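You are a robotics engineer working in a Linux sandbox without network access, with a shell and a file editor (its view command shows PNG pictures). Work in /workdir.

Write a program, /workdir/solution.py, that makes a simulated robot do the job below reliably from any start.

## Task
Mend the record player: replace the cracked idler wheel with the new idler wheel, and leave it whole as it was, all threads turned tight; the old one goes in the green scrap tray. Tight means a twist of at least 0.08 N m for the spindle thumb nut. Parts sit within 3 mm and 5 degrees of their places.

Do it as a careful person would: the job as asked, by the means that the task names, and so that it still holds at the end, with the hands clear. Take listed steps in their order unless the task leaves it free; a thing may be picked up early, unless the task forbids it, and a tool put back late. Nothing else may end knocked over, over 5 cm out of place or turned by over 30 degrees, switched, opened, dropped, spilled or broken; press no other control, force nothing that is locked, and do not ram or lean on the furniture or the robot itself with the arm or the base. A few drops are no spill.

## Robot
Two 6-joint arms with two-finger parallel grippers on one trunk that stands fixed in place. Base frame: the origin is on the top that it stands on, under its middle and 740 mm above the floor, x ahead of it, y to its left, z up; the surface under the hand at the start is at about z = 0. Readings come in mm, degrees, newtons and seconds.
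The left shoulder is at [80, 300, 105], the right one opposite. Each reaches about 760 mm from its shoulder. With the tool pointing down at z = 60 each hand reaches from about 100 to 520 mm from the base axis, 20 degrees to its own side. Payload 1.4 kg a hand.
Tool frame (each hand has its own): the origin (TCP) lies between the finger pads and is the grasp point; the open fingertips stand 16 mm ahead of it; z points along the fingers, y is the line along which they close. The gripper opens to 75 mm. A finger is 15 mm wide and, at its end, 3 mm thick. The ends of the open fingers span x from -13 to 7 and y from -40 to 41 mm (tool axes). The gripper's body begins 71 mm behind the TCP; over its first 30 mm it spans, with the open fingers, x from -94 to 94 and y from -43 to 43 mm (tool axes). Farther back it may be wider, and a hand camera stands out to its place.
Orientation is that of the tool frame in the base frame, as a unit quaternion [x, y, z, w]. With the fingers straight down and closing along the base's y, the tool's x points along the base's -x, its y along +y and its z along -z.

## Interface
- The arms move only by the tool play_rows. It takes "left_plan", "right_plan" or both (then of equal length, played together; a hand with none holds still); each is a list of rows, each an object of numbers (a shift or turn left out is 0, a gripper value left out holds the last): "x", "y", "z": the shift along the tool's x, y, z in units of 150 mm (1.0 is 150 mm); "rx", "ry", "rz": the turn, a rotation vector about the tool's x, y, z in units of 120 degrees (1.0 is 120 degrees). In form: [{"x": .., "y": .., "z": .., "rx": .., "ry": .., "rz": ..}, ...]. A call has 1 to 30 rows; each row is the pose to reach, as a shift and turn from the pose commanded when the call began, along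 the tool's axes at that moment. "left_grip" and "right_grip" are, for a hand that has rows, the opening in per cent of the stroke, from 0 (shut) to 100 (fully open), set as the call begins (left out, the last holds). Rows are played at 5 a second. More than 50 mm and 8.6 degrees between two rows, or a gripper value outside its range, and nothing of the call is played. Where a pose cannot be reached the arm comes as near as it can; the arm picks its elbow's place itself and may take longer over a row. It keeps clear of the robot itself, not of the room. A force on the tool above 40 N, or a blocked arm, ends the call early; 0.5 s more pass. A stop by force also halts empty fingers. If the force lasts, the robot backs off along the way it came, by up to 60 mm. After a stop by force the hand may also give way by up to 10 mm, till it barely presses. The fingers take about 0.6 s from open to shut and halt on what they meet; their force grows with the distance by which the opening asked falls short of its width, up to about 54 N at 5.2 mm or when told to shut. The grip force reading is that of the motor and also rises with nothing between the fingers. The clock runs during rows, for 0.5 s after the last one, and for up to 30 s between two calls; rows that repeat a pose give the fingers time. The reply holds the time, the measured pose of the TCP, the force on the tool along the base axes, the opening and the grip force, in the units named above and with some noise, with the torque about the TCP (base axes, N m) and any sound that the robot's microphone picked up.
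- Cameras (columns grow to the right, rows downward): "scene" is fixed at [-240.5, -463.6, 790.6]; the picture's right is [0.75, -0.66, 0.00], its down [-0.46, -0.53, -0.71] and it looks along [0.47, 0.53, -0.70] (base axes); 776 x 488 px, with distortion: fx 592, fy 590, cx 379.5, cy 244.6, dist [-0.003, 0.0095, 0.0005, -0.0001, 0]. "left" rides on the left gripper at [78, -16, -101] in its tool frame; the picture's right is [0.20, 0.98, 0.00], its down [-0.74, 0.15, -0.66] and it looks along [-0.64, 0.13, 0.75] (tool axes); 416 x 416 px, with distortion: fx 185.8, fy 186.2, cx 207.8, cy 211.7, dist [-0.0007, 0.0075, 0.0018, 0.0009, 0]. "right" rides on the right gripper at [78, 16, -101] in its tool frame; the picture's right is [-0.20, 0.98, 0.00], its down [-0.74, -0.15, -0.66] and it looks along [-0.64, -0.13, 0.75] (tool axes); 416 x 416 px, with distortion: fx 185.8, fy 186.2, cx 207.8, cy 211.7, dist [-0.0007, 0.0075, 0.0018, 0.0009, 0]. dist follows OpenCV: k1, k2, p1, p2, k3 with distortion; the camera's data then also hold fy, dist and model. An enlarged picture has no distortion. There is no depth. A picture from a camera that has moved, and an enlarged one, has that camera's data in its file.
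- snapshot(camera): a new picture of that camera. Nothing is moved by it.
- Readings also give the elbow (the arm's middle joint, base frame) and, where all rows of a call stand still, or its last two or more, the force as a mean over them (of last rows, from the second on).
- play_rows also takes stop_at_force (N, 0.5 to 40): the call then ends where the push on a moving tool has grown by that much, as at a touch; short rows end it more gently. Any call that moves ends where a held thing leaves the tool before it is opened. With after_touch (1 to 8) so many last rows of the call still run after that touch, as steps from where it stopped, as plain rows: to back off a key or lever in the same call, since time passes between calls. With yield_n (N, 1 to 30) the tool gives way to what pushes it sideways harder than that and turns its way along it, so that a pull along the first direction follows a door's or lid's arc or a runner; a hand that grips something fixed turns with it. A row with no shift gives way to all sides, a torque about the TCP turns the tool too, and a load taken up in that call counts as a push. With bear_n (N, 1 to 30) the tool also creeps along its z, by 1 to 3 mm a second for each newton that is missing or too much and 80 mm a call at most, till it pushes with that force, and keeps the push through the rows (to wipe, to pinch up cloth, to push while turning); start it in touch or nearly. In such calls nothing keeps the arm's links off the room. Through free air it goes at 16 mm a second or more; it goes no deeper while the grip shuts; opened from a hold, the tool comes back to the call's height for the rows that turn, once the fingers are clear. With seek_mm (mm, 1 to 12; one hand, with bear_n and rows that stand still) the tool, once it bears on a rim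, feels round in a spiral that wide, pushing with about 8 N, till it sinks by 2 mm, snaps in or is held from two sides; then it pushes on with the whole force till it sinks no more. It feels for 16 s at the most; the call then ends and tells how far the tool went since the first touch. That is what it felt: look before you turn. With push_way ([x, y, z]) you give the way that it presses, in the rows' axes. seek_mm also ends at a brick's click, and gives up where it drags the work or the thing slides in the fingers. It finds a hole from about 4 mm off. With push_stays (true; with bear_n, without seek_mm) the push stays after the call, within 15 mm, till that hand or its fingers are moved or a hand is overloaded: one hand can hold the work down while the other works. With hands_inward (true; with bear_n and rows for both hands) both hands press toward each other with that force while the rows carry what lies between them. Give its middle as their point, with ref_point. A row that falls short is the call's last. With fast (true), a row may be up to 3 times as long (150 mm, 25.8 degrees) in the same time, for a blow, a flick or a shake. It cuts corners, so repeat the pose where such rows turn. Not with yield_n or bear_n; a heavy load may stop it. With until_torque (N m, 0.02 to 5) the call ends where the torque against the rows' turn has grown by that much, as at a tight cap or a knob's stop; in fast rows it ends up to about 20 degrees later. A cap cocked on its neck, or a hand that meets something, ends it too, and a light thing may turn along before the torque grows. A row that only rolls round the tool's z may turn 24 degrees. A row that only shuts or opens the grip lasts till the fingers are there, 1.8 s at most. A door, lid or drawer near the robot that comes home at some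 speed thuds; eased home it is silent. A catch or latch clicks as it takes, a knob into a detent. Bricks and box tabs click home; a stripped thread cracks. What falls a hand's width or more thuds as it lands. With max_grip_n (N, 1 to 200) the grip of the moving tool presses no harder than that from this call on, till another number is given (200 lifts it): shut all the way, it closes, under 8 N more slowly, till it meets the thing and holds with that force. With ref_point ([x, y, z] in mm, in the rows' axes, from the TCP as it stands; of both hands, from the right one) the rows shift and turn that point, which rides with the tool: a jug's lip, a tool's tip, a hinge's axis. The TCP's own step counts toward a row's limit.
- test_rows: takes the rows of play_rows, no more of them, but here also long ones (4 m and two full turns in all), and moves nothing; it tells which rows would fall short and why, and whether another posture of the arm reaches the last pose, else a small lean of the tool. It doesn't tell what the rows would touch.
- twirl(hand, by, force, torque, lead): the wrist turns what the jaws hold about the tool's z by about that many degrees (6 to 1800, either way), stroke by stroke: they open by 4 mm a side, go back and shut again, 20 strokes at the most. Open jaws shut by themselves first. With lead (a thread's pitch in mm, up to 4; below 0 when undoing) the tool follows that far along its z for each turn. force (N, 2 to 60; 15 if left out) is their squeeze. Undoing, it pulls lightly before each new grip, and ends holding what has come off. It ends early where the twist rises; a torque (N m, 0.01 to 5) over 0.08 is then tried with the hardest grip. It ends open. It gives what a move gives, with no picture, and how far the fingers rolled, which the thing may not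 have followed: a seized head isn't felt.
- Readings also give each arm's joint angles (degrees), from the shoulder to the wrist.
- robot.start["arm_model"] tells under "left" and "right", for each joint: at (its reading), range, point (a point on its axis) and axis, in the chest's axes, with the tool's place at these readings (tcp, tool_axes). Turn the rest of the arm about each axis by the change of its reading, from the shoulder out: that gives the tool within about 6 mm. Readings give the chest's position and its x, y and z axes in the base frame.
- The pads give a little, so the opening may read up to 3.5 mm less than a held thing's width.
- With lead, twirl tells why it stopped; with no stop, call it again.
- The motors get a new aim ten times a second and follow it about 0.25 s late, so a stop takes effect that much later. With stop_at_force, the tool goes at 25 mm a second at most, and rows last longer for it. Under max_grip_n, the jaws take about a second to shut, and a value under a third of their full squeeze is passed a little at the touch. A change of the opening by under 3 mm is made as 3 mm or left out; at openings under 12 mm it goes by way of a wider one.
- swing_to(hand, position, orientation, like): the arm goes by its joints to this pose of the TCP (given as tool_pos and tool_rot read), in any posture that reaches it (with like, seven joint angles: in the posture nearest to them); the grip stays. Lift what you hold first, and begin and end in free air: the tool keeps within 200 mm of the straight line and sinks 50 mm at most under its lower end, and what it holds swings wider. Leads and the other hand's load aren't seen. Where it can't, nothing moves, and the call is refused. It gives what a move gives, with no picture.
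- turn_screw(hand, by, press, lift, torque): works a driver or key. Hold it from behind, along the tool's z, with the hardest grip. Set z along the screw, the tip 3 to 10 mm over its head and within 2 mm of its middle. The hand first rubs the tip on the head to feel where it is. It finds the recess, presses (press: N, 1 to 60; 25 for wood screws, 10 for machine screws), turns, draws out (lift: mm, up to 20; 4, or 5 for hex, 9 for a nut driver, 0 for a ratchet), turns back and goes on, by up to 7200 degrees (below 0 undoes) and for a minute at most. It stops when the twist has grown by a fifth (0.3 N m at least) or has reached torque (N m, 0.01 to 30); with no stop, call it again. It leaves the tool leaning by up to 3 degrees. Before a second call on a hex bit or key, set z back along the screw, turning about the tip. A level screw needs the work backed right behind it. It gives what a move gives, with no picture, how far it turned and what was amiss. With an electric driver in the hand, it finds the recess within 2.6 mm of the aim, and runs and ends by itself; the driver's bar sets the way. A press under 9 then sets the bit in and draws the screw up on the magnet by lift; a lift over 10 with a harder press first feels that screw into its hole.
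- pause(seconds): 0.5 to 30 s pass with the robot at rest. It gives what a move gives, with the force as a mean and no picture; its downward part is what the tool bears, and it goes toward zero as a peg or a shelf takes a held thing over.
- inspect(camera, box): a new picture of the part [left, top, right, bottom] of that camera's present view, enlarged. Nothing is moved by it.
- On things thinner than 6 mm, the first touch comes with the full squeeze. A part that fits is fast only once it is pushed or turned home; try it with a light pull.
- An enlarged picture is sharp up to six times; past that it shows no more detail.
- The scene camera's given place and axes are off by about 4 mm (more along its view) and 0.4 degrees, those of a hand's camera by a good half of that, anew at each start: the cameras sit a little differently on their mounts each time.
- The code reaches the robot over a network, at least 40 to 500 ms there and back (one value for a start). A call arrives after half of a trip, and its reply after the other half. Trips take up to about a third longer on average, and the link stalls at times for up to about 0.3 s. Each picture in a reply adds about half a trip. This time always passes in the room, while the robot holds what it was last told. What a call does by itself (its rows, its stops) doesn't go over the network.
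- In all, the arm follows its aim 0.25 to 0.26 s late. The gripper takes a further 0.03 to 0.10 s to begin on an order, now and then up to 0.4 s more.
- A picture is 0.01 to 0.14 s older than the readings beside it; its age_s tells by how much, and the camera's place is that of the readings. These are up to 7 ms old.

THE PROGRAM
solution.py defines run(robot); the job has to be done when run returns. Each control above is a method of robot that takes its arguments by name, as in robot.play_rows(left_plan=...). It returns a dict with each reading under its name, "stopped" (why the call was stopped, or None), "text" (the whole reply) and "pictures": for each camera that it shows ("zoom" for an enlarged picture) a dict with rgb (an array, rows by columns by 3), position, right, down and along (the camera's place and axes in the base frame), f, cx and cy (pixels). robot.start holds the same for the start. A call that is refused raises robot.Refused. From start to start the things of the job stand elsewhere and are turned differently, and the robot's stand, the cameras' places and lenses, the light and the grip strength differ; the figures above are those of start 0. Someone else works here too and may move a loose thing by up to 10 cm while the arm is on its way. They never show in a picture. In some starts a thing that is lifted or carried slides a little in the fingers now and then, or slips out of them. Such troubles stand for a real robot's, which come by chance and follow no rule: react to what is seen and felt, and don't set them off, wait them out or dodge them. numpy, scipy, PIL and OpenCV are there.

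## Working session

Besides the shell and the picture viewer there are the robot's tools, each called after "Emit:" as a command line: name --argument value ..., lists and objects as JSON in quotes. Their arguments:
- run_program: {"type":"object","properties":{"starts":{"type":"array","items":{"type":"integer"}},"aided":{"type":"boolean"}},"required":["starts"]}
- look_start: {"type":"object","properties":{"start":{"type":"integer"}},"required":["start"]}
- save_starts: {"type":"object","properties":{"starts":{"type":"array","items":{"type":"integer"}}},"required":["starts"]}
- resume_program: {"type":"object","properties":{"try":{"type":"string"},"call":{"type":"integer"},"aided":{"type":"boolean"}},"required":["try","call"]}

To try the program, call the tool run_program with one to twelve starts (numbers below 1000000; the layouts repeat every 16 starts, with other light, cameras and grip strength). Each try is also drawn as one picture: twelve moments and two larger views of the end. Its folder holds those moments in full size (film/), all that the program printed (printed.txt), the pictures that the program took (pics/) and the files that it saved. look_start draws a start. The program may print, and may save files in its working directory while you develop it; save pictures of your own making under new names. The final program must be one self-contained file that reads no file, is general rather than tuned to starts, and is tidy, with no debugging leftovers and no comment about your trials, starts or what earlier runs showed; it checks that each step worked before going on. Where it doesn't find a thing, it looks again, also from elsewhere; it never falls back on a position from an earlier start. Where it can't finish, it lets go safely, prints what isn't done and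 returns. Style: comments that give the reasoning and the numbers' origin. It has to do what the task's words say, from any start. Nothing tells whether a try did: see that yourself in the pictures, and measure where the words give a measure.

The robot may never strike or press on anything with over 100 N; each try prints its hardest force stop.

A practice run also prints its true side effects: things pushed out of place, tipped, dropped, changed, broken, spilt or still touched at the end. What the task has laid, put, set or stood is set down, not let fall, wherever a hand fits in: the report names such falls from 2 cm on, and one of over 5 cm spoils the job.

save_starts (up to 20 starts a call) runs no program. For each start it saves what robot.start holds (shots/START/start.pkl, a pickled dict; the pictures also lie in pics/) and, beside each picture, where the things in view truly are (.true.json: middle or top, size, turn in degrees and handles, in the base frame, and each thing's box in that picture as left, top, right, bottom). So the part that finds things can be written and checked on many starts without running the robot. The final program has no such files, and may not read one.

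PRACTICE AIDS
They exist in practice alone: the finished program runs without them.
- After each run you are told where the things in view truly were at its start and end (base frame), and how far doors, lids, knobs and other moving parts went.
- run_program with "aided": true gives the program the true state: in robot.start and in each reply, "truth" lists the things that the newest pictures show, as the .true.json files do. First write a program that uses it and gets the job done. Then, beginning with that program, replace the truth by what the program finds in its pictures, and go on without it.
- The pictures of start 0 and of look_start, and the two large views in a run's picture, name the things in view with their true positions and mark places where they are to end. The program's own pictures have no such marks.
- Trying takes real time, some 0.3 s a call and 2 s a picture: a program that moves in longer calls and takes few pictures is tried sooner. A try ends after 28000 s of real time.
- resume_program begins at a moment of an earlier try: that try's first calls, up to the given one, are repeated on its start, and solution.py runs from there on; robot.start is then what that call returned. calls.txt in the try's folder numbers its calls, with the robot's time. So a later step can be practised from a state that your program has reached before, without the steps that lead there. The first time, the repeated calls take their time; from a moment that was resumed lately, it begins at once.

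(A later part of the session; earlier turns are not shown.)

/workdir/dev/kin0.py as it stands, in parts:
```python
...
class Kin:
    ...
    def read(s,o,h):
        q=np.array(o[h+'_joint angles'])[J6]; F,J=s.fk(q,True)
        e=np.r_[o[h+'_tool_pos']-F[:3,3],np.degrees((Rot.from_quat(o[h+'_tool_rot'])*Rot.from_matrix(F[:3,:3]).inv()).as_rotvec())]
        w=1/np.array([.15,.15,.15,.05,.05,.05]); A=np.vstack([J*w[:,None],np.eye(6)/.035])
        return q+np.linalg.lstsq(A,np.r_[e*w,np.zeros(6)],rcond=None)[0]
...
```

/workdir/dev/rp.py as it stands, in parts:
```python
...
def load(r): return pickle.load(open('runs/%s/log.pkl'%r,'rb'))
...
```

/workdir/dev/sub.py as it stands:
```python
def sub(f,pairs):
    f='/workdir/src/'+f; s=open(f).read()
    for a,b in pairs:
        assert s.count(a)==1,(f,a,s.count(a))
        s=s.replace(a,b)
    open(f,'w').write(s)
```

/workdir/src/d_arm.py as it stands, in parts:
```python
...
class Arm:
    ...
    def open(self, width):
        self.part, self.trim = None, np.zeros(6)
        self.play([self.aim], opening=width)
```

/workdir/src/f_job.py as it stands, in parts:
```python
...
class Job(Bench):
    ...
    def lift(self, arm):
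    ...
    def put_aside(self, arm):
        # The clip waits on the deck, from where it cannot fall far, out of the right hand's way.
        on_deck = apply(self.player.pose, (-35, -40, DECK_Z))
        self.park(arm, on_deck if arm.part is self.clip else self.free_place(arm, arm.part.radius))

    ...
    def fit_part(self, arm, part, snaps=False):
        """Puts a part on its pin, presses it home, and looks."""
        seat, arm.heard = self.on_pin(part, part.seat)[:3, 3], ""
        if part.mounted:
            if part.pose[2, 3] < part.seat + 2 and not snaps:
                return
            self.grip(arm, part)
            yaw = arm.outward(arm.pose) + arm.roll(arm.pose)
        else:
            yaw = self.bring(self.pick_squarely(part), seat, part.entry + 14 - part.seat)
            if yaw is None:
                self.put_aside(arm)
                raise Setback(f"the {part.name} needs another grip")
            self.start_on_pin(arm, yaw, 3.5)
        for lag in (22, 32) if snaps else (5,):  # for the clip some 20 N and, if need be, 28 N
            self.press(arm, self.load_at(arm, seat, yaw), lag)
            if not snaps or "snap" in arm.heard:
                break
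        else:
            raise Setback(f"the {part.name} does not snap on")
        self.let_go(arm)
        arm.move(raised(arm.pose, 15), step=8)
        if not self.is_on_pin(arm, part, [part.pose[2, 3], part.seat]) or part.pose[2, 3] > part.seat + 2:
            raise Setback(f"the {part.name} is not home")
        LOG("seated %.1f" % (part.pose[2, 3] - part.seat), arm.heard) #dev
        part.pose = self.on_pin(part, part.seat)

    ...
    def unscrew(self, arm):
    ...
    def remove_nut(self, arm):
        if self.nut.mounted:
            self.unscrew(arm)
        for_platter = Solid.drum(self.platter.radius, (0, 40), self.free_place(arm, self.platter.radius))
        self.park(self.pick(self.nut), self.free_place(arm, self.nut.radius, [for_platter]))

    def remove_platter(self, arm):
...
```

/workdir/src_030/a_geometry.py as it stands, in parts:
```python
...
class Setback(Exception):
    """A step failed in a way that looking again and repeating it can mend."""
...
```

```bash
cd /workdir && cat src/d_arm.py
```

```text
# ------------------------------------------------------------------------------ the arms

JOINTS = [0, 1, 3, 4, 5, 6]  # of the seven readings, the third is no joint of this arm
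# Friction holds each joint until its command is this far ahead; gravity adds a little bias.
FRICTION = np.array([0.35, 0.9, 0.8, 0.55, 0.65, 0.55])
BIAS = np.array([0, -0.1, -0.2, 0, 0, 0])
STROKE = 75.0    # the fingers' full opening
FINGERTIP = 17.0  # how far ahead of the TCP the fingertips touch
PAD = (0, 0, 12)  # the spot between the fingers that goes on a flat part's rim

# Corners of the finger's edges that the hand camera sees: x, y from the inner face, z.
FINGER_EDGES = [
    ((6.04, 0.06, 15.14), (-5.7, -0.15, 13.96), (0, -1, 0), 8),
    ((-5.7, -0.15, 13.96), (-30.89, 0.74, -15.01), (0, -1, 0), 24),
    ((6.69, 2.79, 15.8), (6.72, 7.74, -12.19), (0, 1, 0), 16),
    ((6.72, 7.74, -12.19), (6.83, 15.1, -30.02), (0, 1, 0), 14),
]


def finger_outline(width):
    edges = []
    for side in (-1, 1):
        for start, end, outward, count in FINGER_EDGES:
            a, b, mirror = np.add(start, (0, width / 2, 0)), np.add(end, (0, width / 2, 0)), np.array([1, side, 1])
            edges.append(line((a + 0.12 * (b - a)) * mirror, (b + 0.12 * (a - b)) * mirror,
                              outward * mirror, DARK, count))
    return edges


def finger_section(z):
    """The finger is a wedge that widens toward -x: its least x and its thickness at this z."""
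    return -6 - 0.87 * (FINGERTIP - z), np.interp(-z, (-FINGERTIP, 12, 30, 71), (3, 8, 15, 30))


def hand_solids(width):
    fingers = [Solid([(x, side * (width / 2 + y), z) for z in (FINGERTIP, -71) for least, thick in [finger_section(z)]
                      for x in (least, 7.5) for y in (0, thick)]) for side in (-1, 1)]
    return fingers + [Solid.box((-94, 8), (-52, 52), (-150, -58))]


def hand_points(width):
    """Points all over fingers, body, camera and wrist, close enough for the spindle not to slip between."""
    points = [(x, y, z) for x in np.linspace(-94, 104, 12) for y in np.linspace(-43, 43, 5)
              for z in (-71 if x < 20 else -82, -125)]
    for z in (-150, -190, -230):  # the hand rolls about x = -44; the wrist stands out to any side of that
        points += list(ring(72, z, range(0, 360, 20), (-44, 0)))
    for z in np.linspace(FINGERTIP, -71, 16):
        least, thick = finger_section(z)
        points += [(x, side * (width / 2 + y), z) for side in (-1, 1) for y in (0, thick)
                   for x in np.linspace(least, 7, int((7 - least) / 7) + 2)]
    return np.array(points)


def hand_frame(yaw, lean):
    """Fingers down, leaning toward `yaw`, which is also the way that the camera looks."""
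    return frame(yaw=yaw) @ twist([0, 0, 0, 0, 180 - lean, 0])


def lean_of(hold):
    """The hand's lean at which a part that is held like this is upright."""
    return bearing(-hold[[2, 0], 2])


def raised(pose, by):
    return frame(z=by) @ pose


class Arm:
    """One arm, driven joint by joint, since friction and the readings' errors sit in the joints.

    joints are the readings, aim the command, and offset what the camera says that the readings
    lack.  The poses that it takes and gives are true ones, as far as that is known."""

    def __init__(self, robot, side):
        self.robot, self.side = robot, side
        model, chest = robot.start["arm_model"][side], np.array(robot.start["chest position"]).round()
        self.zero, self.range = np.array(model["at"])[JOINTS], np.array(model["range"])[JOINTS]
        self.axes = np.array(model["axis"])[JOINTS]
        self.axes /= norm(self.axes, axis=1, keepdims=True)
        self.pivots = np.array(model["point"])[JOINTS] + chest
        self.tool = from_axes(model["tool_axes"], model["tcp"] + chest)
        self.home = frame(260, self.pivots[0, 1], 150) @ hand_frame(0, 0)
        self.offset = self.surveyed = self.trim = np.zeros(6)
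        self.part = self.hold = None  # what it holds, and that part's pose in the tool's frame
        self.heard = ""
        self.take(robot.start)
        self.aim = self.joints
        self.lens = Picture(robot.start["pictures"][side])
        self.mount = inv(self.lens.pose) @ self.forward(self.joints)[0]  # the tool, seen from the camera

    # ---- kinematics

    def forward(self, joints):
        """The tool's pose, and its shift and turn for a degree of each joint."""
        pose, axes, pivots = np.eye(4), [], []
        turns = Rotation.from_rotvec(self.axes * (joints - self.zero)[:, None], degrees=True).as_matrix()
        for axis, pivot, turn in zip(self.axes, self.pivots, turns):
            axes.append(pose[:3, :3] @ axis)
            pivots.append(apply(pose, pivot))
            pose = pose @ np.block([[turn, (pivot - turn @ pivot)[:, None]], [np.zeros(3), 1]])
        pose = pose @ self.tool
        return pose, np.vstack([np.radians(np.cross(axes, pose[:3, 3] - pivots)).T, np.transpose(axes)])

    @staticmethod
    def gap(pose, goal):
        """Shift and turn from a pose to a goal, along the base's axes."""
        return np.r_[goal[:3, 3] - pose[:3, 3], untwist(goal @ inv(pose))[3:]]

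    def solve(self, goal, joints, limited=True):
        """The readings that give this pose.  Where a joint runs out, the hand leans instead."""
        low, high = self.range[:, 0] + 1, self.range[:, 1] - 1
        for _ in range(30):
            pose, jacobian = self.forward(joints + self.offset)
            gap = self.gap(pose, goal)
            step = np.linalg.solve(jacobian.T @ jacobian + 1e-4 * np.eye(6), jacobian.T @ gap)
            stuck = limited & (((joints >= high) & (step > 0)) | ((joints <= low) & (step < 0)))
            if stuck.any():
                jacobian = jacobian * ~stuck
                step = np.linalg.solve(jacobian.T @ jacobian + 1e-4 * np.eye(6), jacobian.T @ gap)
            joints = joints + step * min(1, 15 / max(abs(step).max(), 1e-9))
            joints = joints.clip(low, high) if limited else joints
            if abs(step).max() < 1e-3:
                break
        return joints

    def reaches(self, goal):
        usual = self.zero + [self.outward(goal) * self.axes[0, 2], 0, 0, 0, 0, 0]
        gap = self.gap(self.forward(self.solve(goal, usual) + self.offset)[0], goal)
        return norm(gap[:3]) < 2 and norm(gap[3:]) < 3

    def outward(self, pose):
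        """The bearing of a place from the arm's foot: the yaw at which the wrist is not rolled."""
        return bearing(pose[:3, 3] - self.pivots[0])

    def swung(self, pose, limit):
        """The pose, swung round the arm's foot until its bearing is within the limit."""
        foot, outward = frame(*self.pivots[0, :2]), self.outward(pose)
        return foot @ frame(yaw=np.clip(outward, -limit, limit) - outward) @ inv(foot) @ pose

    def roll(self, pose):
        return wrap(bearing(pose[:3, 1]) - 90 - self.outward(pose))

    @property
    def pose(self):
        return self.forward(self.joints + self.offset)[0]

    @property
    def view(self):
        """Takes base points to the camera's frame."""
        return self.mount @ inv(self.pose)

    def is_really_at(self, pose):
        self.offset = self.offset + self.solve(pose, self.joints, limited=False) - self.joints

    # ---- readings

    def take(self, reply):
        self.reply, self.width = reply, reply[self.side + "_gripper_width"]
        self.heard += reply.get("heard") or ""
        # The angles are rounded to 0.1 degrees; the tool's pose, read with them, fills that in.
        joints = np.array(reply[self.side + "_joint angles"])[JOINTS]
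        read = from_axes(Rotation.from_quat(reply[self.side + "_tool_rot"]).as_matrix().T,
                         reply[self.side + "_tool_pos"])
        pose, jacobian = self.forward(joints)
        noise = np.array([0.15] * 3 + [0.05] * 3)
        self.joints = joints + np.linalg.lstsq(np.vstack([jacobian / noise[:, None], np.eye(6) / 0.035]),
                                               np.r_[self.gap(pose, read) / noise, np.zeros(6)], rcond=None)[0]

    def picture(self, around=None, radius=0):
        """The camera's whole view, or enlarged to `radius` mm round a point of the base frame."""
        box = np.r_[0, 0, self.lens.size]
        if around is not None:
            point = apply(self.view, around)
            half = np.clip(radius * self.lens.focal[0] / max(point[2], 50), self.lens.size[0] / 12, 150)
            middle = self.lens.pixels(point).clip(half, self.lens.size - half)
            box = np.r_[middle - half, middle + half]
        return Picture(self.robot.inspect(camera=self.side, box=box.tolist())["pictures"]["zoom"])

    def calibrate(self):
        """The camera sits a few mm off its given place; the open fingers show where it really is."""
        picture = self.picture(apply(self.pose, (-4, 0, -4)), 66)
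        mount, share = fit(picture, self.mount, lambda eye: finger_outline(self.width), [],
                           (3, 3, 3, 0.3, 0.3, 0.3), (20, 14, 10, 6, 4, 3, 3))
        if share > 0.6:
            self.mount = mount
        return share > 0.6

    # ---- motion

    def swing(self, aim):
        """An absolute move, which also makes the command known."""
        self.aim, goal = aim, self.forward(aim)[0]
        self.take(self.robot.swing_to(hand=self.side, position=goal[:3, 3].tolist(),
                                      orientation=Rotation.from_matrix(goal[:3, :3]).as_quat().tolist(),
                                      like=np.insert(aim, 2, 0).tolist()))

    def within_range(self, aims):
        return np.clip(aims, self.range[:, 0] + 0.1, self.range[:, 1] - 0.1)

    def plan(self, aims):
        """The robot's rows for these commands."""
        begin = inv(self.forward(self.aim)[0])
        return {self.side + "_plan": [
            dict(zip(("x", "y", "z", "rx", "ry", "rz"),
                     (untwist(begin @ self.forward(aim)[0]) / ([150] * 3 + [120] * 3)).tolist())) for aim in aims]}

    def gets_through(self, poses, margin):
        """Asks the robot whether this path is clear of its body, with a margin at the last two poses."""
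        toward = [bearing(centre - poses[-1][:3, 3]) for centre in (self.pivots[0], 0)]  # own foot, trunk
        probes = [frame(*shift) @ pose for pose in poses[-2:] for shift in ring(margin, -4, toward)]
        aims = self.aims_through(poses + probes, step=60, turn=30)
        aims = aims[:-6][::len(aims) // 24 + 1] + aims[-6:]
        return "fall short" not in self.robot.test_rows(**self.plan(self.within_range(aims)))["text"]

    def play(self, aims, opening=None, **options):
        """Commands these joint angles, a row each.  Returns why it stopped early, if it did."""
        longest = np.array([45, 8.4]) * (3 if options.get("fast") else 1)
        rows, last = [], self.aim
        for aim in self.within_range(aims):
            step = self.gap(self.forward(last)[0], self.forward(aim)[0])
            count = int(max(norm(step.reshape(2, 3), axis=1) / longest)) + 1
            rows += list(np.linspace(last, aim, count + 1)[1:])
            last = aim
        if opening is not None:
            options[self.side + "_grip"] = float(np.clip(100 * opening / STROKE, 0, 100))
        for first in range(0, len(rows), 30):
            chunk = rows[first:first + 30]
            self.take(self.robot.play_rows(**self.plan(chunk), **options))
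            stopped = self.reply["stopped"]
            short = "out of reach" in self.reply["text"]
            self.aim = self.joints if stopped or short else chunk[-1]  # a stop sets the command to the reading
            if short:
                raise Setback("the arm's own body is in its way")
            if self.part and self.width < self.part.width - 5:
                part, self.part, self.trim = self.part, None, np.zeros(6)
                part.pose = frame(*(self.pose @ self.hold)[:3, 3])
                raise Setback(f"the {part.name} slipped out of the fingers")
            if stopped:
                return stopped
        return None

    def between(self, start, end, step, turn=7):
        """Poses from one to another.  The way curves round the arm's foot, and so keeps off it."""
        foot = self.pivots[0] * [1, 1, 0]
        ends = np.array([[norm((pose[:3, 3] - foot)[:2]), self.outward(pose), pose[2, 3], self.roll(pose)]
                         for pose in (start, end)])

        def upright(radius, outward, z, roll):
            return frame(*foot, outward) @ frame(radius, 0, z, roll)

        first = inv(upright(*ends[0])) @ start
        lean = untwist(inv(first) @ inv(upright(*ends[1])) @ end)
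        change = ends[1] - ends[0]
        count = int(max(norm(end[:3, 3] - start[:3, 3]) / step, abs(change[1] + change[3]) / turn, norm(lean) / 5)) + 1
        return [upright(*(ends[0] + t * change)) @ first @ twist(t * lean) for t in np.arange(1, count + 1) / count]

    def aims_through(self, poses, step=25, turn=7):
        """Commands for a path.  Each joint is told more by what friction will take from it."""
        wanted = resting = self.joints
        ahead, start, aims = (self.aim - self.joints - self.trim - BIAS).clip(-FRICTION, FRICTION), self.pose, []
        for end in poses:
            for pose in self.between(start, end, step, turn):
                wanted = self.solve(pose, wanted)
                moves = np.abs(wanted - resting) > 0.08
                ahead = np.where(moves, FRICTION * np.sign(wanted - resting), ahead)
                resting = np.where(moves, wanted, resting)
                aims.append(wanted + ahead + BIAS + self.trim)
            start = end
        return aims

    def move(self, *poses, step=25, **options):
        aims = self.aims_through(poses, step)
        stopped = self.play(aims + aims[-1:], **options)  # the repeated row lets it come to rest
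        if stopped:
            raise Setback(stopped)

    def approach(self, goal):
        """Comes down on the goal from just above it, and learns how the load makes the arm sag.

        A small correction sticks and then jumps; a fresh run from above ends within about 0.7 mm."""
        above = [raised(goal, 8)] if self.pose[2, 3] < goal[2, 3] + 6 else []
        self.move(*above, goal, step=5)
        self.trim = (self.trim + 0.4 * (self.solve(goal, self.joints) - self.joints)).clip(-1.5, 1.5)

    def relax(self):
        """Takes out the force with which the hand presses."""
        self.play([self.joints + BIAS + self.trim] * 2)

    def recover(self):
        """Like relax, but after a stop that has left the command known only roughly."""
        try:
            self.swing(self.within_range(self.joints + BIAS + self.trim))
        except self.robot.Refused:  # too near its own body for that; rows still get it away
            self.aim = self.joints

    def shut(self, force):
        self.play([self.aim], opening=0, max_grip_n=force)

    def open(self, width):
        self.part, self.trim = None, np.zeros(6)
        self.play([self.aim], opening=width)
```

```bash
cd /workdir && cat src/e_bench.py
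```

```text
# ------------------------------------------------------------- what is where on the bench

GOOD_FIT = 0.6  # a right fit meets 80 to 100 % of the edges in view, a wrong one under half
FREE_FIT = 0.75  # a fit that is left free can meet more by catching on a parallel edge
LOOK_HEIGHT = 155  # of the TCP: the fingers clear the player, and the wrist is still upright
# Places to look from when a thing is not where it was, for each hand.
TOURS = {"left": [(240, 90), (250, 230), (270, 330), (160, 130), (330, 40), (200, -20), (380, 220)],
         "right": [(160, -170), (260, -170), (90, -120), (210, -30), (220, 60), (330, -100), (270, -290)]}
FLAT = [np.eye(4)]
ASLANT = [twist([0, 0, 0, *turn]) for tilt in (15, 30, 45) for turn in ring(tilt, 0, range(0, 360, 30))]


class Bench:
    """Keeps track of the player, its parts and the tray, and looks for them."""

    def __init__(self, robot):
        self.robot = robot
        self.arms = {side: Arm(robot, side) for side in ("left", "right")}
        self.nut, self.platter, self.clip, self.old_wheel, self.new_wheel = self.parts = make_parts()
        self.player = Thing("record player", 190, self.player_outline,
                            border(DECK_X, DECK_Y, DECK_Z, LIGHT, 12), 5, PLAYER_SOLIDS)
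        self.player.pose = frame(x=2000)  # in nobody's way until it is found
        self.player_seen = self.player_missed = False
        for part in self.parts[:4]:
            part.pose, part.mounted = self.on_pin(part, part.seat), True
        self.spindle = Thing("spindle", 8, spindle_outline, [arc(3, 0, -YELLOW, 12)], 1.5, [])
        a, b = TRAY_HALF
        walls = [Solid.box((x - 1, x + 1), (1 - b, b - 1), (1, TRAY_TOP - 1)) for x in (2 - a, a - 2)] + \
                [Solid.box((1 - a, a - 1), (y - 1, y + 1), (1, TRAY_TOP - 1)) for y in (2 - b, b - 2)]
        self.tray = Thing("scrap tray", 66, tray_outline, border((-a, a), (-b, b), 15, GREEN, 10), 9, walls)
        self.tray.freedom = (10, 10, 3, 0.1, 0.1, 10)  # its rim alone tells no slope

    # ---- the model

    def player_outline(self, eye):
        edges = deck_outline(eye)
        for part in (self.platter, self.old_wheel, self.new_wheel):
            if part.mounted:
                place = np.array([*part.pin, part.seat])
                edges += [move_edges(frame(*place), arcs) for arcs in part.outline(eye - place)]
        return edges

    def on_pin(self, part, height, yaw=0):
        return self.player.pose @ frame(*part.pin, height, yaw - bearing(self.player.pose[:3, 0]))

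    def is_over_pin(self, part, pose, within):
        return norm((pose - self.on_pin(part, 0))[:2, 3]) < within

    def is_in_tray(self, part):
        x, y, z = apply(inv(self.tray.pose), part.pose[:3, 3])
        return abs(x) < TRAY_HALF[0] - 10 and abs(y) < TRAY_HALF[1] - 10 and z < TRAY_TOP

    def place_player(self, pose):
        """What is on the player goes along with it."""
        for part in self.parts:
            if part.pose is not None and part.pose[2, 3] > DECK_Z - 10:
                part.pose = pose @ inv(self.player.pose) @ part.pose
        self.player.pose, self.player_seen = pose, True

    def solids(self, but=None):
        return [solid.moved(thing.pose) for thing in (self.player, self.tray, *self.parts)
                if thing.pose is not None and thing is not but for solid in thing.solids]

    def obstacles(self, but=None):
        # The leaflet stands behind the player and behind all that lies about, and leans back by over
        # 30 degrees; that room is left to it.
        foot = max([apply(self.player.pose, PLAYER_SOLIDS[0].corners)[:, 0].max() + 10] +
                   [part.pose[0, 3] + part.radius + 3 for part in self.parts if part.pose is not None])
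        leaflet = Solid([(foot + x, y, z) for x, z in ((0, 0), (155, 270), (300, 0)) for y in (-320, 350)])
        return self.solids(but) + STAND_SOLIDS + [leaflet]

    def blockers(self, arm, view, but=None):
        """All that can hide an edge from a hand's camera, in that camera's frame."""
        in_hand = hand_solids(max(arm.width, arm.part.width) if arm.part else arm.width)
        if arm.part and arm.part is not but:
            in_hand += [solid.moved(arm.hold) for solid in arm.part.solids]
        return [solid.moved(arm.mount) for solid in in_hand] + [solid.moved(view) for solid in self.solids(but)]

    def resting_places(self, thing, places):
        """These places, each at the height of the surface that is there."""
        places = places * [1, 1, 0]
        if not isinstance(thing, Part):
            return places
        if thing is self.platter and thing.mounted:
            return places + [0, 0, thing.seat]
        tops = [(self.player, DECK_X, DECK_Y, DECK_Z)]
        if self.tray.pose is not None:
            tops.append((self.tray, (-TRAY_HALF[0], TRAY_HALF[0]), (-TRAY_HALF[1], TRAY_HALF[1]), TRAY_FLOOR))
        for support, xs, ys, z in tops:
            x, y, _ = apply(inv(support.pose), places).T
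            places[(x > xs[0]) & (x < xs[1]) & (y > ys[0]) & (y < ys[1]), 2] = z
        for part, radius, top in ((self.old_wheel, 20, 8), (self.new_wheel, 20, 8), (self.platter, 78, 26),
                                  (self.platter, 19, 40)):
            if part is not thing and part.pose is not None:
                over = norm(places[:, :2] - part.pose[:2, 3], axis=1) < radius
                places[over, 2] = np.maximum(places[over, 2], part.pose[2, 3] + top)
        return places

    # ---- moving about

    @staticmethod
    def clearance(points, poses, obstacles):
        """How near to any obstacle these points come, which ride with the tool."""
        points = np.vstack([apply(pose, points) for pose in poses])
        # What lies wholly below the hand is what it works on, not something in its way.
        return min((solid.distance(points).min() for solid in obstacles
                    if solid.corners[:, 2].max() > points[:, 2].min() - 2), default=np.inf)

    @staticmethod
    def turns(arm, pose_for):
        """The poses pose_for(yaw) that the wrist can roll to, each with a small cost for that."""
        outward = arm.outward(pose_for(0))
        return [(abs(roll) / 60, pose_for(outward + roll)) for roll in range(-100, 101, 10)]

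    def best_pose(self, arm, choices, opening, but=None):
        """Of these pairs of cost and pose, the pose with the most room for its cost, or None."""
        points, obstacles, ranked = hand_points(opening), self.obstacles(but), []
        for cost, pose in choices:
            room = self.clearance(points, [pose, raised(pose, 25)], obstacles)
            if room > 0:
                ranked.append((cost - min(room, 12), pose))  # more room than 12 mm is no gain
        for margin in (10, 3):  # for what the readings are off by, and what later looks will correct
            for _, pose in sorted(ranked, key=lambda choice: choice[0]):
                above = raised(pose, np.clip(LOOK_HEIGHT - pose[2, 3], 0, 30))
                if arm.reaches(pose) and arm.gets_through([*self.way(arm, above, opening), pose], margin):
                    LOG("  turn %.0f slope %.0f" % (arm.roll(pose), 180 - slope(pose)), "room %.1f" % -_, margin) #dev
                    return pose
        return None

    def way(self, arm, goal, opening):
        """The corners of a way to a pose, no higher than needed, so that a slip is a short fall."""
        start, points = arm.pose, hand_points(max(arm.width, opening))
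        if arm.part:
            underside = [ring(radius, 0, np.linspace(0, 360, int(radius) + 2))
                         for radius in np.arange(arm.part.radius, 0, -5)]
            points = np.vstack([points, apply(arm.hold, np.vstack(underside))])
        # The arm stretches and folds only at bearings that pass the trunk by 15 cm.
        detour = [arm.swung(end, 72) for end in (start, goal)
                  if abs(arm.outward(end)) > 78 and norm((start - goal)[:2, 3]) > 60]
        obstacles = self.obstacles()
        for height in np.r_[np.arange(max(start[2, 3], goal[2, 3]), 170, 8), 172]:
            corners = [raised(pose, height - pose[2, 3]) for pose in (start, *detour, goal)]
            level = corners[:1] + [pose for leg in zip(corners, corners[1:]) for pose in arm.between(*leg, step=12)]
            if self.clearance(points, [raised(pose, -9) for pose in level], obstacles) > 3:
                break
        return [corner for corner in corners if min(norm(arm.gap(corner, end)) for end in (start, goal)) > 1] + [goal]

    def travel(self, arm, goal, opening=None):
        arm.move(*self.way(arm, goal, opening or 0), opening=opening)

    def withdraw(self, but=None):
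        for arm in self.arms.values():
            if arm is not but and norm((arm.pose - arm.home)[:3, 3]) > 40:
                self.travel(arm, arm.home)

    def look_from(self, arm, place):
        """Takes the camera over a place, or as near as is comfortable; False if the arm cannot."""
        foot, place = arm.pivots[0, :2], arm.swung(frame(*place), 76)[:2, 3]
        radius = norm(place - foot)
        place = foot + (place - foot) * np.clip(radius, 175, 410) / radius
        lean = 15 if radius > 340 else 0  # far out, the wrist cannot hold the hand upright
        height = max(LOOK_HEIGHT, SPINDLE_TOP + 12 + arm.hold[2, 3]) if arm.part else LOOK_HEIGHT
        pose = self.best_pose(arm, self.turns(arm, lambda yaw: frame(*place, height) @ hand_frame(yaw, lean)), STROKE)
        if pose is not None:
            self.travel(arm, pose, None if arm.part else STROKE)
        return pose is not None

    # ---- seeing

    def fit_player(self, arm, picture, guess, rough):
        """Refines the player's pose in the camera's frame.  Returns it, and how well it fits."""
        blockers = self.blockers(arm, guess @ inv(self.player.pose))
        spread = (15, 15, 15, 4, 4, 4) if rough else (3, 3, 3, 0.7, 0.7, 0.7)
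        # A wide search can catch on the wrong one of parallel edges, so a narrow one competes.
        seen, share = max((fit(picture, guess, self.player.outline, blockers, spread, reaches)
                           for reaches in ((16, 12, 8, 5, 3, 3), (8, 5, 3, 3), (4, 3, 2.5))), key=lambda found: found[1])
        # The platter fits at any yaw, so the deck has to bear the pose out by itself.
        blockers = self.blockers(arm, seen @ inv(self.player.pose))
        deck = fit(picture, seen, deck_outline, blockers, (0.3,) * 3 + (0.1,) * 3, (5,))[1]
        LOG("  player", arm.side, "share %.2f %.2f" % (share, deck), untwist(inv(arm.mount) @ guess @ inv(seen) @ arm.mount), pic=picture, T=seen, mount=arm.mount, w=arm.width, state=[p.mounted for p in self.parts], held=arm.part and arm.part.name, hold=arm.hold) #dev
        # The leaflet shows the player too, but upright and on the bench there is only the real one.
        pose = inv(arm.view) @ seen
        return seen, min(share, deck) if slope(pose) < 12 and abs(pose[2, 3]) < 35 else 0

    def player_guesses(self, arm, picture):
        """Poses in the camera's frame at which the player may be."""
        below, yaws = arm.pose[:3, 3] * [1, 1, 0], self.attitudes_of(self.player)
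        if not self.platter.mounted:
            yield arm.view @ self.player.pose
            yield from (arm.view @ pose for pose, _ in scan(picture, arm.view, self.player, grid(below, 140, 4), yaws))
            return
        # The round platter is found whatever the yaw, and with it the arm's errors; that leaves only the yaw.
        in_hand = [solid.moved(arm.mount) for solid in hand_solids(arm.width)]
        for hub, _ in scan(picture, arm.view, self.platter, grid(below + [0, 0, self.platter.seat], 160, 4), FLAT):
            seen, share = fit(picture, arm.view @ hub, platter_outline, in_hand, (15, 15, 15, 4, 4, 0.01),
                              (20, 16, 12, 8, 5, 3, 3))
            view = seen @ frame(z=-self.platter.seat)
            if share > 0.5:  # the nut hides a part of the hub
                yield from (view @ pose for pose, _ in scan(picture, view, self.player, np.zeros((1, 3)), yaws))

    def find_player(self, arm):
        """Returns the tool's true pose in the player's frame, from wherever that was found."""
        for place in self.lookouts(self.platter if self.platter.mounted else self.player, arm):
            if self.look_from(arm, place):
                picture = arm.picture()
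                seen, share = max((self.fit_player(arm, picture, guess, rough=True)
                                   for guess in self.player_guesses(arm, picture)),
                                  key=lambda found: found[1], default=(None, 0))
                if share > GOOD_FIT:
                    self.player_missed = False
                    return inv(seen) @ arm.mount
        raise Trouble("the record player is not to be found")

    def survey(self):
        """Finds the player and, from three looks with each hand, tells its place from the arms' errors."""
        looks = []
        self.withdraw()

        def misfit(unknown):
            offsets = dict(zip(self.arms.values(), unknown[3:].reshape(2, 6)))
            gaps = [arm.gap(arm.forward(joints + offsets[arm])[0], frame(*unknown[:2], 0, unknown[2]) @ tool)
                    for arm, joints, tool in looks]
            # A look is good to 1 mm and 0.4 degrees; the joints are off by some 2 degrees.
            return np.r_[np.ravel(gaps / np.array([1] * 3 + [0.4] * 3)), unknown[3:] / 2]

        for side, rolls, lean in (("left", (70, -70), 0), ("right", (-55, 45), 15)):
            arm = self.arms[side]
            for roll in (None, *rolls):
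                if roll is None:
                    tool = self.find_player(arm)
                    over = frame(*arm.pose[:2, 3], LOOK_HEIGHT)
                else:
                    self.travel(arm, over @ hand_frame(arm.outward(over) + roll, lean))
                    seen, share = self.fit_player(arm, arm.picture(), arm.view @ self.player.pose, rough=True)
                    if share <= FREE_FIT:
                        continue
                    tool = inv(seen) @ arm.mount
                looks.append((arm, arm.joints, tool))
                rough = arm.pose @ inv(tool)
                solved = least_squares(misfit, np.r_[rough[:2, 3], bearing(rough[:3, 0]), np.zeros(12)])
                self.place_player(frame(*solved.x[:2], 0, solved.x[2]))
                arm.is_really_at(self.player.pose @ tool)
                LOG("survey", solved.x, "worst %.1f" % np.abs(solved.fun).max()) #dev
            self.travel(arm, arm.home)
        if np.abs(solved.fun).max() > 6:
            raise Setback("the record player moved between the looks")
        for arm, offset in zip(self.arms.values(), solved.x[3:].reshape(2, 6)):
            arm.offset = arm.surveyed = offset

    def regain_player(self, arm):
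        """Looks for the player anew."""
        tool = self.find_player(arm)
        pose = arm.pose @ inv(tool)
        moved = untwist(inv(self.player.pose) @ pose)
        # Up to 6 mm and 2 degrees may be the arm's own error; beyond that the player was moved.
        if norm(moved[:2]) > 6 or abs(moved[5]) > 2:
            self.place_player(frame(*pose[:2, 3], 0, bearing(pose[:3, 0])))
        arm.is_really_at(self.player.pose @ tool)

    def look(self, arm):
        """Corrects the arm's pose by the player."""
        picture = arm.picture()
        for rough in (False, True):
            seen, share = self.fit_player(arm, picture, arm.view @ self.player.pose, rough)
            if share > (FREE_FIT if rough else GOOD_FIT):
                return arm.is_really_at(self.player.pose @ inv(seen) @ arm.mount)
        self.player_missed = True
        raise Setback("the record player is not where it was")

    def fit_thing(self, arm, thing, guess, spread, search, yaws=(0,)):
        """Fits a thing in an enlarged picture, within `search` mm of a guess.  Its pose, and how well it fits."""
        picture = arm.picture(apply(guess, (0, 0, 5)), thing.radius + search + 4)
        pixel_mm = apply(arm.view, guess[:3, 3])[2] / picture.focal[0]
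        blockers = self.blockers(arm, arm.view, but=thing)
        places = grid(guess[:3, 3], search, max(1, thing.gap / 4))
        starts = [guess] + [pose for pose, _ in scan(picture, arm.view, thing, places, [attitude(guess)])[:1]]
        reaches = np.maximum(np.array([3, 2, 1.3, 1, 1]) * max(1, thing.radius / 25) / pixel_mm, 3)
        # An outline is true to 0.1 mm however large the picture, so enlarging must not outweigh the guess.
        spread = np.multiply(spread, pixel_mm / 0.4)
        seen, share = max((fit(picture, arm.view @ start @ frame(yaw=yaw), thing.outline, blockers, spread, reaches)
                           for start in starts for yaw in yaws), key=lambda found: found[1])
        pose = inv(arm.view) @ seen
        LOG("  measure", thing.name, thing.tilt or "", "share %.2f" % share, arm.gap(guess, pose), pic=picture, T=seen, mount=arm.mount, w=arm.width, name=thing.name, tilt=thing.tilt, guess=guess, view=arm.view, held=arm.part is thing) #dev
        return pose, share

    def measure(self, arm, thing, guess, spread, search):
        pose, share = self.fit_thing(arm, thing, guess, spread, search)
        return pose if share > GOOD_FIT else None

    def locate(self, arm, thing, search=12):
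        """Measures a resting thing anew.  False if it is not there."""
        on_player = thing.pose[2, 3] > DECK_Z - 10 and not thing.propped
        if on_player:
            self.look(arm)
        spread = (10, 10, 0.2, 0.1, 0.1, 0.01) if on_player else thing.freedom
        pose = self.measure(arm, thing, thing.pose, spread, search)
        if pose is not None:
            # Where it lies flat at a known height, what the picture adds to that is the arm's error.
            thing.pose = pose if thing.propped else frame(*pose[:2, 3], thing.pose[2, 3], bearing(pose[:3, 0]))
            arm.is_really_at(thing.pose @ inv(pose) @ arm.pose)
        return pose is not None

    def is_on_pin(self, arm, part, heights):
        """Looks for a part on its pin, near each of these heights, and measures how high it sits."""
        self.look(arm)
        for height in heights:
            pose = self.measure(arm, part, self.on_pin(part, height), (part.play, part.play, 5, 0.3, 0.3, 0.01), 1)
            if pose is not None and self.is_over_pin(part, pose, 3) and part.seat - 2 < pose[2, 3] < part.entry:
                part.pose, part.mounted, part.propped = self.on_pin(part, pose[2, 3]), True, False
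                return True
        return False

    def find_spindle(self, arm):
        """A look goes mostly by the platter, which has a millimetre of play; the tip itself is exact."""
        self.look(arm)
        pose = self.measure(arm, self.spindle, self.player.pose @ frame(*SPINDLE, SPINDLE_TOP), (3, 3) + (0.01,) * 4, 2)
        if pose is not None:
            self.nut.pin = apply(inv(self.player.pose), pose[:3, 3])[:2]
        LOG("spindle", self.nut.pin) #dev

    def check_hold(self, arm):
        """Measures how the part now lies in the fingers, where it may have slid."""
        part = arm.part
        pose = self.measure(arm, part, arm.pose @ arm.hold, (1, 1, 1, 1, 1, 0.01), 8)
        if pose is not None:
            arm.hold = inv(arm.pose) @ pose
            LOG("  hold", (inv(arm.hold))[:3, 3], "slope %.1f" % slope(pose)) #dev
        return pose is not None

    def scene_guesses(self, thing):
        """Where the fixed camera sees something like it."""
        lens = Picture(self.robot.start["pictures"]["scene"])
        places = grid((220, 0, 0), 400, max(2.5, thing.gap / 2))
        places = places[(places[:, 0] > -40) & (places[:, 0] < 460)]
        pixels = lens.pixels(apply(inv(lens.pose), places))
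        box = np.r_[pixels.min(0).clip(0), np.minimum(pixels.max(0), lens.size)]
        picture = Picture(self.robot.inspect(camera="scene", box=box.tolist())["pictures"]["zoom"])
        found = scan(picture, inv(picture.pose), thing, self.resting_places(thing, places), self.attitudes_of(thing))
        LOG("  scene", thing.name, [(p[:3, 3].round(), round(float(s), 2)) for p, s in found]) #dev
        return [pose[:3, 3] for pose, score in found if score > 0.6]

    def attitudes_of(self, thing):
        if thing is self.tray:
            return [frame(yaw=yaw) for yaw in range(0, 180, 15)]
        if thing is self.player:
            yaws = bearing(thing.pose[:3, 0]) + np.arange(-36, 37, 3) if self.player_seen else range(0, 360, 2)
            return [frame(yaw=yaw) for yaw in yaws]
        return FLAT

    def lookouts(self, thing, arm):
        """Places to look from: where it last was, where the fixed camera has it, then all about."""
        if thing.pose is not None and self.player_seen:
            yield thing.pose[:3, 3]
        yield from self.scene_guesses(thing)
        yield from (np.array([x, y, 0]) for x, y in TOURS[arm.side])

    def sightings(self, arm, thing, place):
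        """Poses round a place at which the hand's camera sees something like it."""
        picture, eye = arm.picture(), inv(arm.view)[:3, 3]
        places = self.resting_places(thing, grid(place, 160, max(1.5, thing.gap / 2)))
        found = scan(picture, arm.view, thing, places, self.attitudes_of(thing))
        LOG("  find", thing.name, place, [(p[:3, 3].round(), round(float(s), 2)) for p, s in found]) #dev
        yield from (pose for pose, score in found if score > 0.45)
        # A wide part that fell may be propped up on something, at any height along the line of sight.
        for flat, _ in found if thing in (self.platter, self.old_wheel, self.new_wheel) else ():
            places = np.vstack([grid(eye + share * (flat[:3, 3] - eye), thing.radius / 2, thing.gap / 2)
                                for share in (0.7, 0.8, 0.9, 1, 1.1)])
            aslant = scan(picture, arm.view, thing, places, ASLANT)
            LOG("  aslant", [(p[:3, 3].round(), round(slope(p)), round(float(s), 2)) for p, s in aslant[:1]]) #dev
            yield from (pose for pose, score in aslant[:1] if score > 0.6)

    def fit_any_way_up(self, arm, part, guess):
        """Lays a small part the way that fits best.  Its pose, and how well it fits."""
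        fits = {}
        for tilt, yaws in ((0, [0]), (180, [0]), (90, range(0, 360, 30))):
            part.lay(tilt)
            fits[tilt] = self.fit_thing(arm, part, guess, (*part.freedom[:5], 20 if tilt == 90 else 0.01), 6, yaws)
        tilt = max(fits, key=lambda tilt: fits[tilt][1])
        if tilt != 90 and fits[tilt][1] > GOOD_FIT:
            tilt = 0 if self.shows_its_top(arm, part, fits[0][0]) else 180
        part.lay(tilt)
        return fits[tilt]

    def shows_its_top(self, arm, part, pose):
        """The top is a plain round face.  The clip's underside is wider, and the nut's is rippled."""
        picture, (_, top, height, bore) = arm.picture(apply(pose, (0, 0, 5)), part.radius + 10), part.rims
        seen, share = fit(picture, arm.view @ pose, lambda eye: [arc(top, height, ANY, 72), arc(bore, height, ANY, 24)],
                          self.blockers(arm, arm.view, but=part), (1, 1, 3, 0.5, 0.5, 0.01), (4, 3, 2))
        # The ripples are 18 degrees apart and change the shade by 5 % or more; the grain makes under 2 %.
        samples = picture.pixels(apply(seen, ring(0.92 * top, height, range(0, 360, 9))))
        shade = np.log(picture.colours(samples[None])[0] @ LIGHT + 6)
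        LOG("  top? %.2f %.3f" % (share, np.abs(np.diff(shade, 2)).mean() / 2)) #dev
        return share > 0.5 and np.abs(np.diff(shade, 2)).mean() / 2 < 0.03

    def can_be_at(self, thing, pose):
        if thing is self.tray:  # its floor's edge looks like a rim that is farther off
            return abs(pose[2, 3]) < 12
        # The spindle's brass boss looks much like the clip, but that place is taken.
        return all(solid.distance(apply(pose, (0, 0, 5))) > 0 for solid in self.solids(but=thing))

    def spot(self, arm, thing, place):
        """The pose round a place that fits best in a close look, or None."""
        best, least = None, GOOD_FIT
        for guess in self.sightings(arm, thing, place):
            if thing.may_have_tumbled:
                pose, share = self.fit_any_way_up(arm, thing, guess)
            else:
                spread = (10, 10, 10, 8, 8, 0.01) if slope(guess) > 1 else thing.freedom
                pose, share = self.fit_thing(arm, thing, guess, spread, 6)
            if share > least and self.can_be_at(thing, pose):
                best, least, tilt = pose, share, thing.tilt
            if least > FREE_FIT:
                break
        if best is not None and thing.may_have_tumbled:
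            thing.lay(tilt)
        return best

    def find(self, arm, thing):
        """Searches for a loose thing until a close look confirms it."""
        for place in self.lookouts(thing, arm):
            pose = self.spot(arm, thing, place) if self.look_from(arm, place) else None
            if pose is not None:
                flat = frame(*self.resting_places(thing, pose[None, :3, 3])[0], bearing(pose[:3, 0]))
                # The arm's errors stay under 3 degrees and 8 mm.
                thing.propped = thing is not self.tray and (slope(pose) > 3 or abs(pose - flat)[2, 3] > 8)
                thing.pose = pose if thing.propped else flat
                LOG("  found", thing.name, thing.pose[:3, 3], "slope %.1f" % (slope(thing.pose) + thing.tilt)) #dev
                return
        raise Trouble(f"the {thing.name} is not to be found")
```

```bash
cd /workdir && tail -12 runs/033_start116/log.txt | cut -c1-200; cat runs/033_start116/printed.txt | tail; ls runs/033_start116; cat dev/wrap.py; cat dev/x10.py; cat dev/x9.py
```

```text
711 737s stroke None roll -60 twist 0.05 22.3
712 738s stroke None roll -78 twist 0.08 22.3
713 739s stroke None roll -95 twist 0.49 22.3
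717 744s   player left share 0.99 0.97 [-0.44 -0.09 -0.33  0.05 -0.07 -0.12]
718 744s   measure thumb nut  share 0.89 [ 0.09 -0.47 -0.53 -0.    0.01  0.  ]
718 744s at nut z 103.84 [-0.27  0.11 -0.37 -0.29 -0.18 -0.18]
719 746s shut thumb nut 23.6
720 748s stroke None roll 86 twist 0.35 22.6
724 751s   player left share 0.96 0.96 [ 1.04 -0.3   0.08 -0.11  0.14  0.11]
725 751s   measure thumb nut  share 0.86 [ 0.03 -0.75  0.45  0.01 -0.    0.  ]
725 751s nut ends at 104.29 True
725 751s === CHECKPOINT 10
The record player is mended.
calls.txt
film
film.png
log.pkl
log.txt
pics
printed.txt
solution.py


# ---------------------------------------------------------------- development wrapper
import pickle, traceback, copy
np.set_printoptions(precision=2, suppress=True, linewidth=250)
_D = dict(n=0, t=0, calls=[], fits=[], f=None)
def LOG(*a, pic=None, **k):
    if _D['f'] is None: _D['f'] = open('log.txt', 'w')
    print('%d %.0fs' % (_D['n'], _D['t']), *a, file=_D['f'], flush=True)
    if pic is not None: _D['fits'].append(dict(call=_D['n'], tag=a[0].strip(), **k))
def _state(job):
    return dict(arms={s: {k: (v.name if k == 'part' and v else v) for k, v in a.__dict__.items() if k not in ('robot', 'lens')} for s, a in job.arms.items()},
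                things={t.name: {k: v for k, v in t.__dict__.items() if k not in ('outline', 'solids', 'marks') and k in ('pose', 'mounted', 'pin', 'may_have_tumbled')} for t in (job.player, job.tray, *job.parts)},
                job={k: v for k, v in job.__dict__.items() if isinstance(v, (int, float, bool, np.ndarray))})
def CHECKPOINT(job, tag):
    LOG('=== CHECKPOINT', tag)
    _D.setdefault('cp', {})[_D['n']] = (tag, copy.deepcopy(_state(job)))
class _Robot:
    def __init__(s, r, start): s.r = r; s.start = start; s.Refused = r.Refused
    def __getattr__(s, name):
        def call(**k):
            o = getattr(s.r, name)(**k); _D['n'] += 1; _D['t'] = o.get('time_s', _D['t']); _D['calls'].append((name, k, o))
            odd = [l for l in o['text'].split('\n') if l.strip() and not l.startswith(('left_', 'right_', 'chest', 'time_s', 'left joints', 'right joints'))] if name not in ('inspect', 'test_rows') else []
            if odd: LOG('!!', name, odd)
            return o
        return call
_run = run
def run(robot):
    try:
        if RESUME is None:
            _D['calls'].append(('start', {}, robot.start)); _run(_Robot(robot, robot.start))
        else:
            old = pickle.load(open('/workdir/runs/%s/log.pkl' % RESUME[0], 'rb')); n = RESUME[1]
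            _D['n'] = n; _D['calls'] = old['calls'][:n + 1]; _D['cp'] = {k: v for k, v in old['cp'].items() if k <= n}
            job = Job(_Robot(robot, old['calls'][0][2])); tag, st = old['cp'][n]
            things = {t.name: t for t in (job.player, job.tray, *job.parts)}
            for k, v in st['things'].items(): things[k].__dict__.update({a.replace('seated', 'mounted'): b for a, b in v.items()})
            for k, v in st['arms'].items(): job.arms[k].__dict__.update(v); job.arms[k].part = things.get(v['part'])
            job.__dict__.update(st['job'])
            EXPERIMENT(job, tag)
    except Exception:
        LOG(traceback.format_exc()); print(traceback.format_exc()[-200:])
    finally:
        pickle.dump({k: v for k, v in _D.items() if k != 'f'}, open('log.pkl', 'wb'))
def EXPERIMENT(job, tag): job.mend(tag)
# tumble nut and clip the wrong way, take pictures of each posture, then let the program right them
def truth_of(job,part):
    o=job.robot.snapshot(camera='scene')
    LOG("  truth",part.name,[(t['centre'],t['tilt'],t['yaw']) for t in o.get('truth',[]) if part.name.split()[-1] in t['name']])
def wrong_way(job,arm,part):
    global lean_of
    orig=lean_of; lean_of=lambda h: wrap(orig(h)+180); job.check_hold=lambda arm: True
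    try:
        part.tilt=part.tilt or 1e-6
        job.grip(arm,part); job.lift(arm); job.tip_over(arm)
    finally: lean_of=orig; del job.check_hold
    part.may_have_tumbled=True; truth_of(job,part)
def views(job,arm,part):
    at=part.pose[:3,3].copy()
    for roll,d in ((-80,0),(-30,30),(20,-20),(70,10)):
        over=frame(at[0]+d,at[1]-d/2,LOOK_HEIGHT)
        job.travel(arm,over@hand_frame(arm.outward(over)+roll,0),75)
        p=job.spot(arm,part,at); 
        if roll in (-80,20): job.travel(arm,raised(over,at[2]+55-LOOK_HEIGHT)@hand_frame(arm.outward(over)+roll,0),75); job.fit_any_way_up(arm,part,frame(*at))
        LOG("VIEW",part.name,part.tilt,None if p is None else (p[:3,3],bearing(p[:3,0])))
def EXPERIMENT(job,tag):
    arm=job.arms['left']; job.withdraw(but=arm)
    for part in [job.nut if tag==9 else job.clip]:
        try:
            pass
            for k in range(2):
                wrong_way(job,arm,part); views(job,arm,part)
            CHECKPOINT(job,'flipped '+part.name)
            job.pick(part); job.put_aside(arm); truth_of(job,part)
        except (Setback,Trouble) as e:
            LOG("SETBACK",e); job.back_off(arm)
# injected slips: each carry of a part in WHICH slips with chance P
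WHICH={'thumb nut':.5,'idler clip':.7,'cracked wheel':.6,'new wheel':.6}
_rng=None; _left=[3]
_play=Arm.play; _travel=Bench.travel; _in=[False]
def _trav(self,arm,goal,opening=None):
    global _rng
    if _rng is None: _rng=np.random.default_rng(int(abs(self.robot.start['left_tool_pos'][2]*1000+self.robot.start['right_tool_pos'][1]*77)))
    if arm.part and _left[0]>0 and norm((goal-arm.pose)[:2,3])>25 and _rng.random()<WHICH.get(arm.part.name,0):
        _left[0]-=1
        aims=arm.aims_through(self.way(arm,goal,0)); u=_rng.uniform(.05,.95)*(len(aims)-1); k=int(u); part=arm.part
        arm.play(aims[:k+1]+[aims[k]+(u-k)*(aims[k+1]-aims[k])])
        LOG("INJECT",part.name,(arm.pose@arm.hold)[:3,3]); arm.part=None
        arm.play([arm.aim]+aims[k+1:k+3],opening=part.width+10); arm.play([arm.aim],opening=0)
        part.pose=frame(*(arm.pose@arm.hold)[:3,3]); arm.trim=np.zeros(6)
        o=self.robot.snapshot(camera='scene')
        LOG("  truth",[(t['centre'],t['tilt']) for t in o.get('truth',[]) if part.name.split()[-1] in t['name'] and part.name.split()[0] in t['name']])
        raise Setback("injected slip")
    _travel(self,arm,goal,opening)
Bench.travel=_trav
_persist=Job.persist
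def _p(self,step,arm): _left[0]=2; return _persist(self,step,arm)
Job.persist=_p
```

```bash
cd /workdir && python3 - <<'E'
import pickle
d=pickle.load(open('runs/033_start116/log.pkl','rb'))
for i,(n,k,o) in enumerate(d['calls']):
    if i>=528 and 'truth' in o and i in (531,566,590,603,725,len(d['calls'])-1):
        print(i,n,[(t['name'],t['centre'],t.get('tilt')) for t in o['truth'] if 'nut' in t['name']])
E
grep -n CHECKPOINT runs/030_start116/log.txt
```

```text
531 inspect [('spindle thumb nut', [302.0, 282.0, 6.0], 180)]
566 inspect [('spindle thumb nut', [301.0, 279.0, 12.0], 90)]
590 inspect [('spindle thumb nut', [303.0, 285.0, 6.0], 0)]
603 inspect [('spindle thumb nut', [303.0, 284.0, 6.0], 0)]
725 inspect [('spindle thumb nut', [260.0, 103.0, 108.0], 0)]
726 play_rows [('spindle thumb nut', [260.0, 103.0, 108.0], 0)]
1:0 0s === CHECKPOINT 0
4:6 4s === CHECKPOINT 1
20:23 41s === CHECKPOINT 2
75:105 163s === CHECKPOINT 3
93:127 190s === CHECKPOINT 4
113:150 214s === CHECKPOINT 5
147:189 254s === CHECKPOINT 6
199:334 332s === CHECKPOINT 7
234:369 364s === CHECKPOINT 8
268:402 399s === CHECKPOINT 9
```

```bash
cd /workdir && cp -r src src_033 && python3 - <<'E'
exec(open('/workdir/dev/sub.py').read())
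sub('f_job.py',[("""        else:
            raise Setback(f"the {part.name} does not snap on")
""","""        else:  # put down, it is looked at anew: it may be the wrong way up
            self.lift(arm)
            self.put_aside(arm)
            raise Setback(f"the {part.name} does not snap on")
"""),
("""            self.unscrew(arm)
            raise Setback("the thumb nut does not go home")
""","""            self.unscrew(arm)
            self.put_aside(arm)
            raise Setback("the thumb nut does not go home")
""")])
E
sh dev/mk.sh 030_start116 334 x10.py
```

```text
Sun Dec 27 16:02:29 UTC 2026
```

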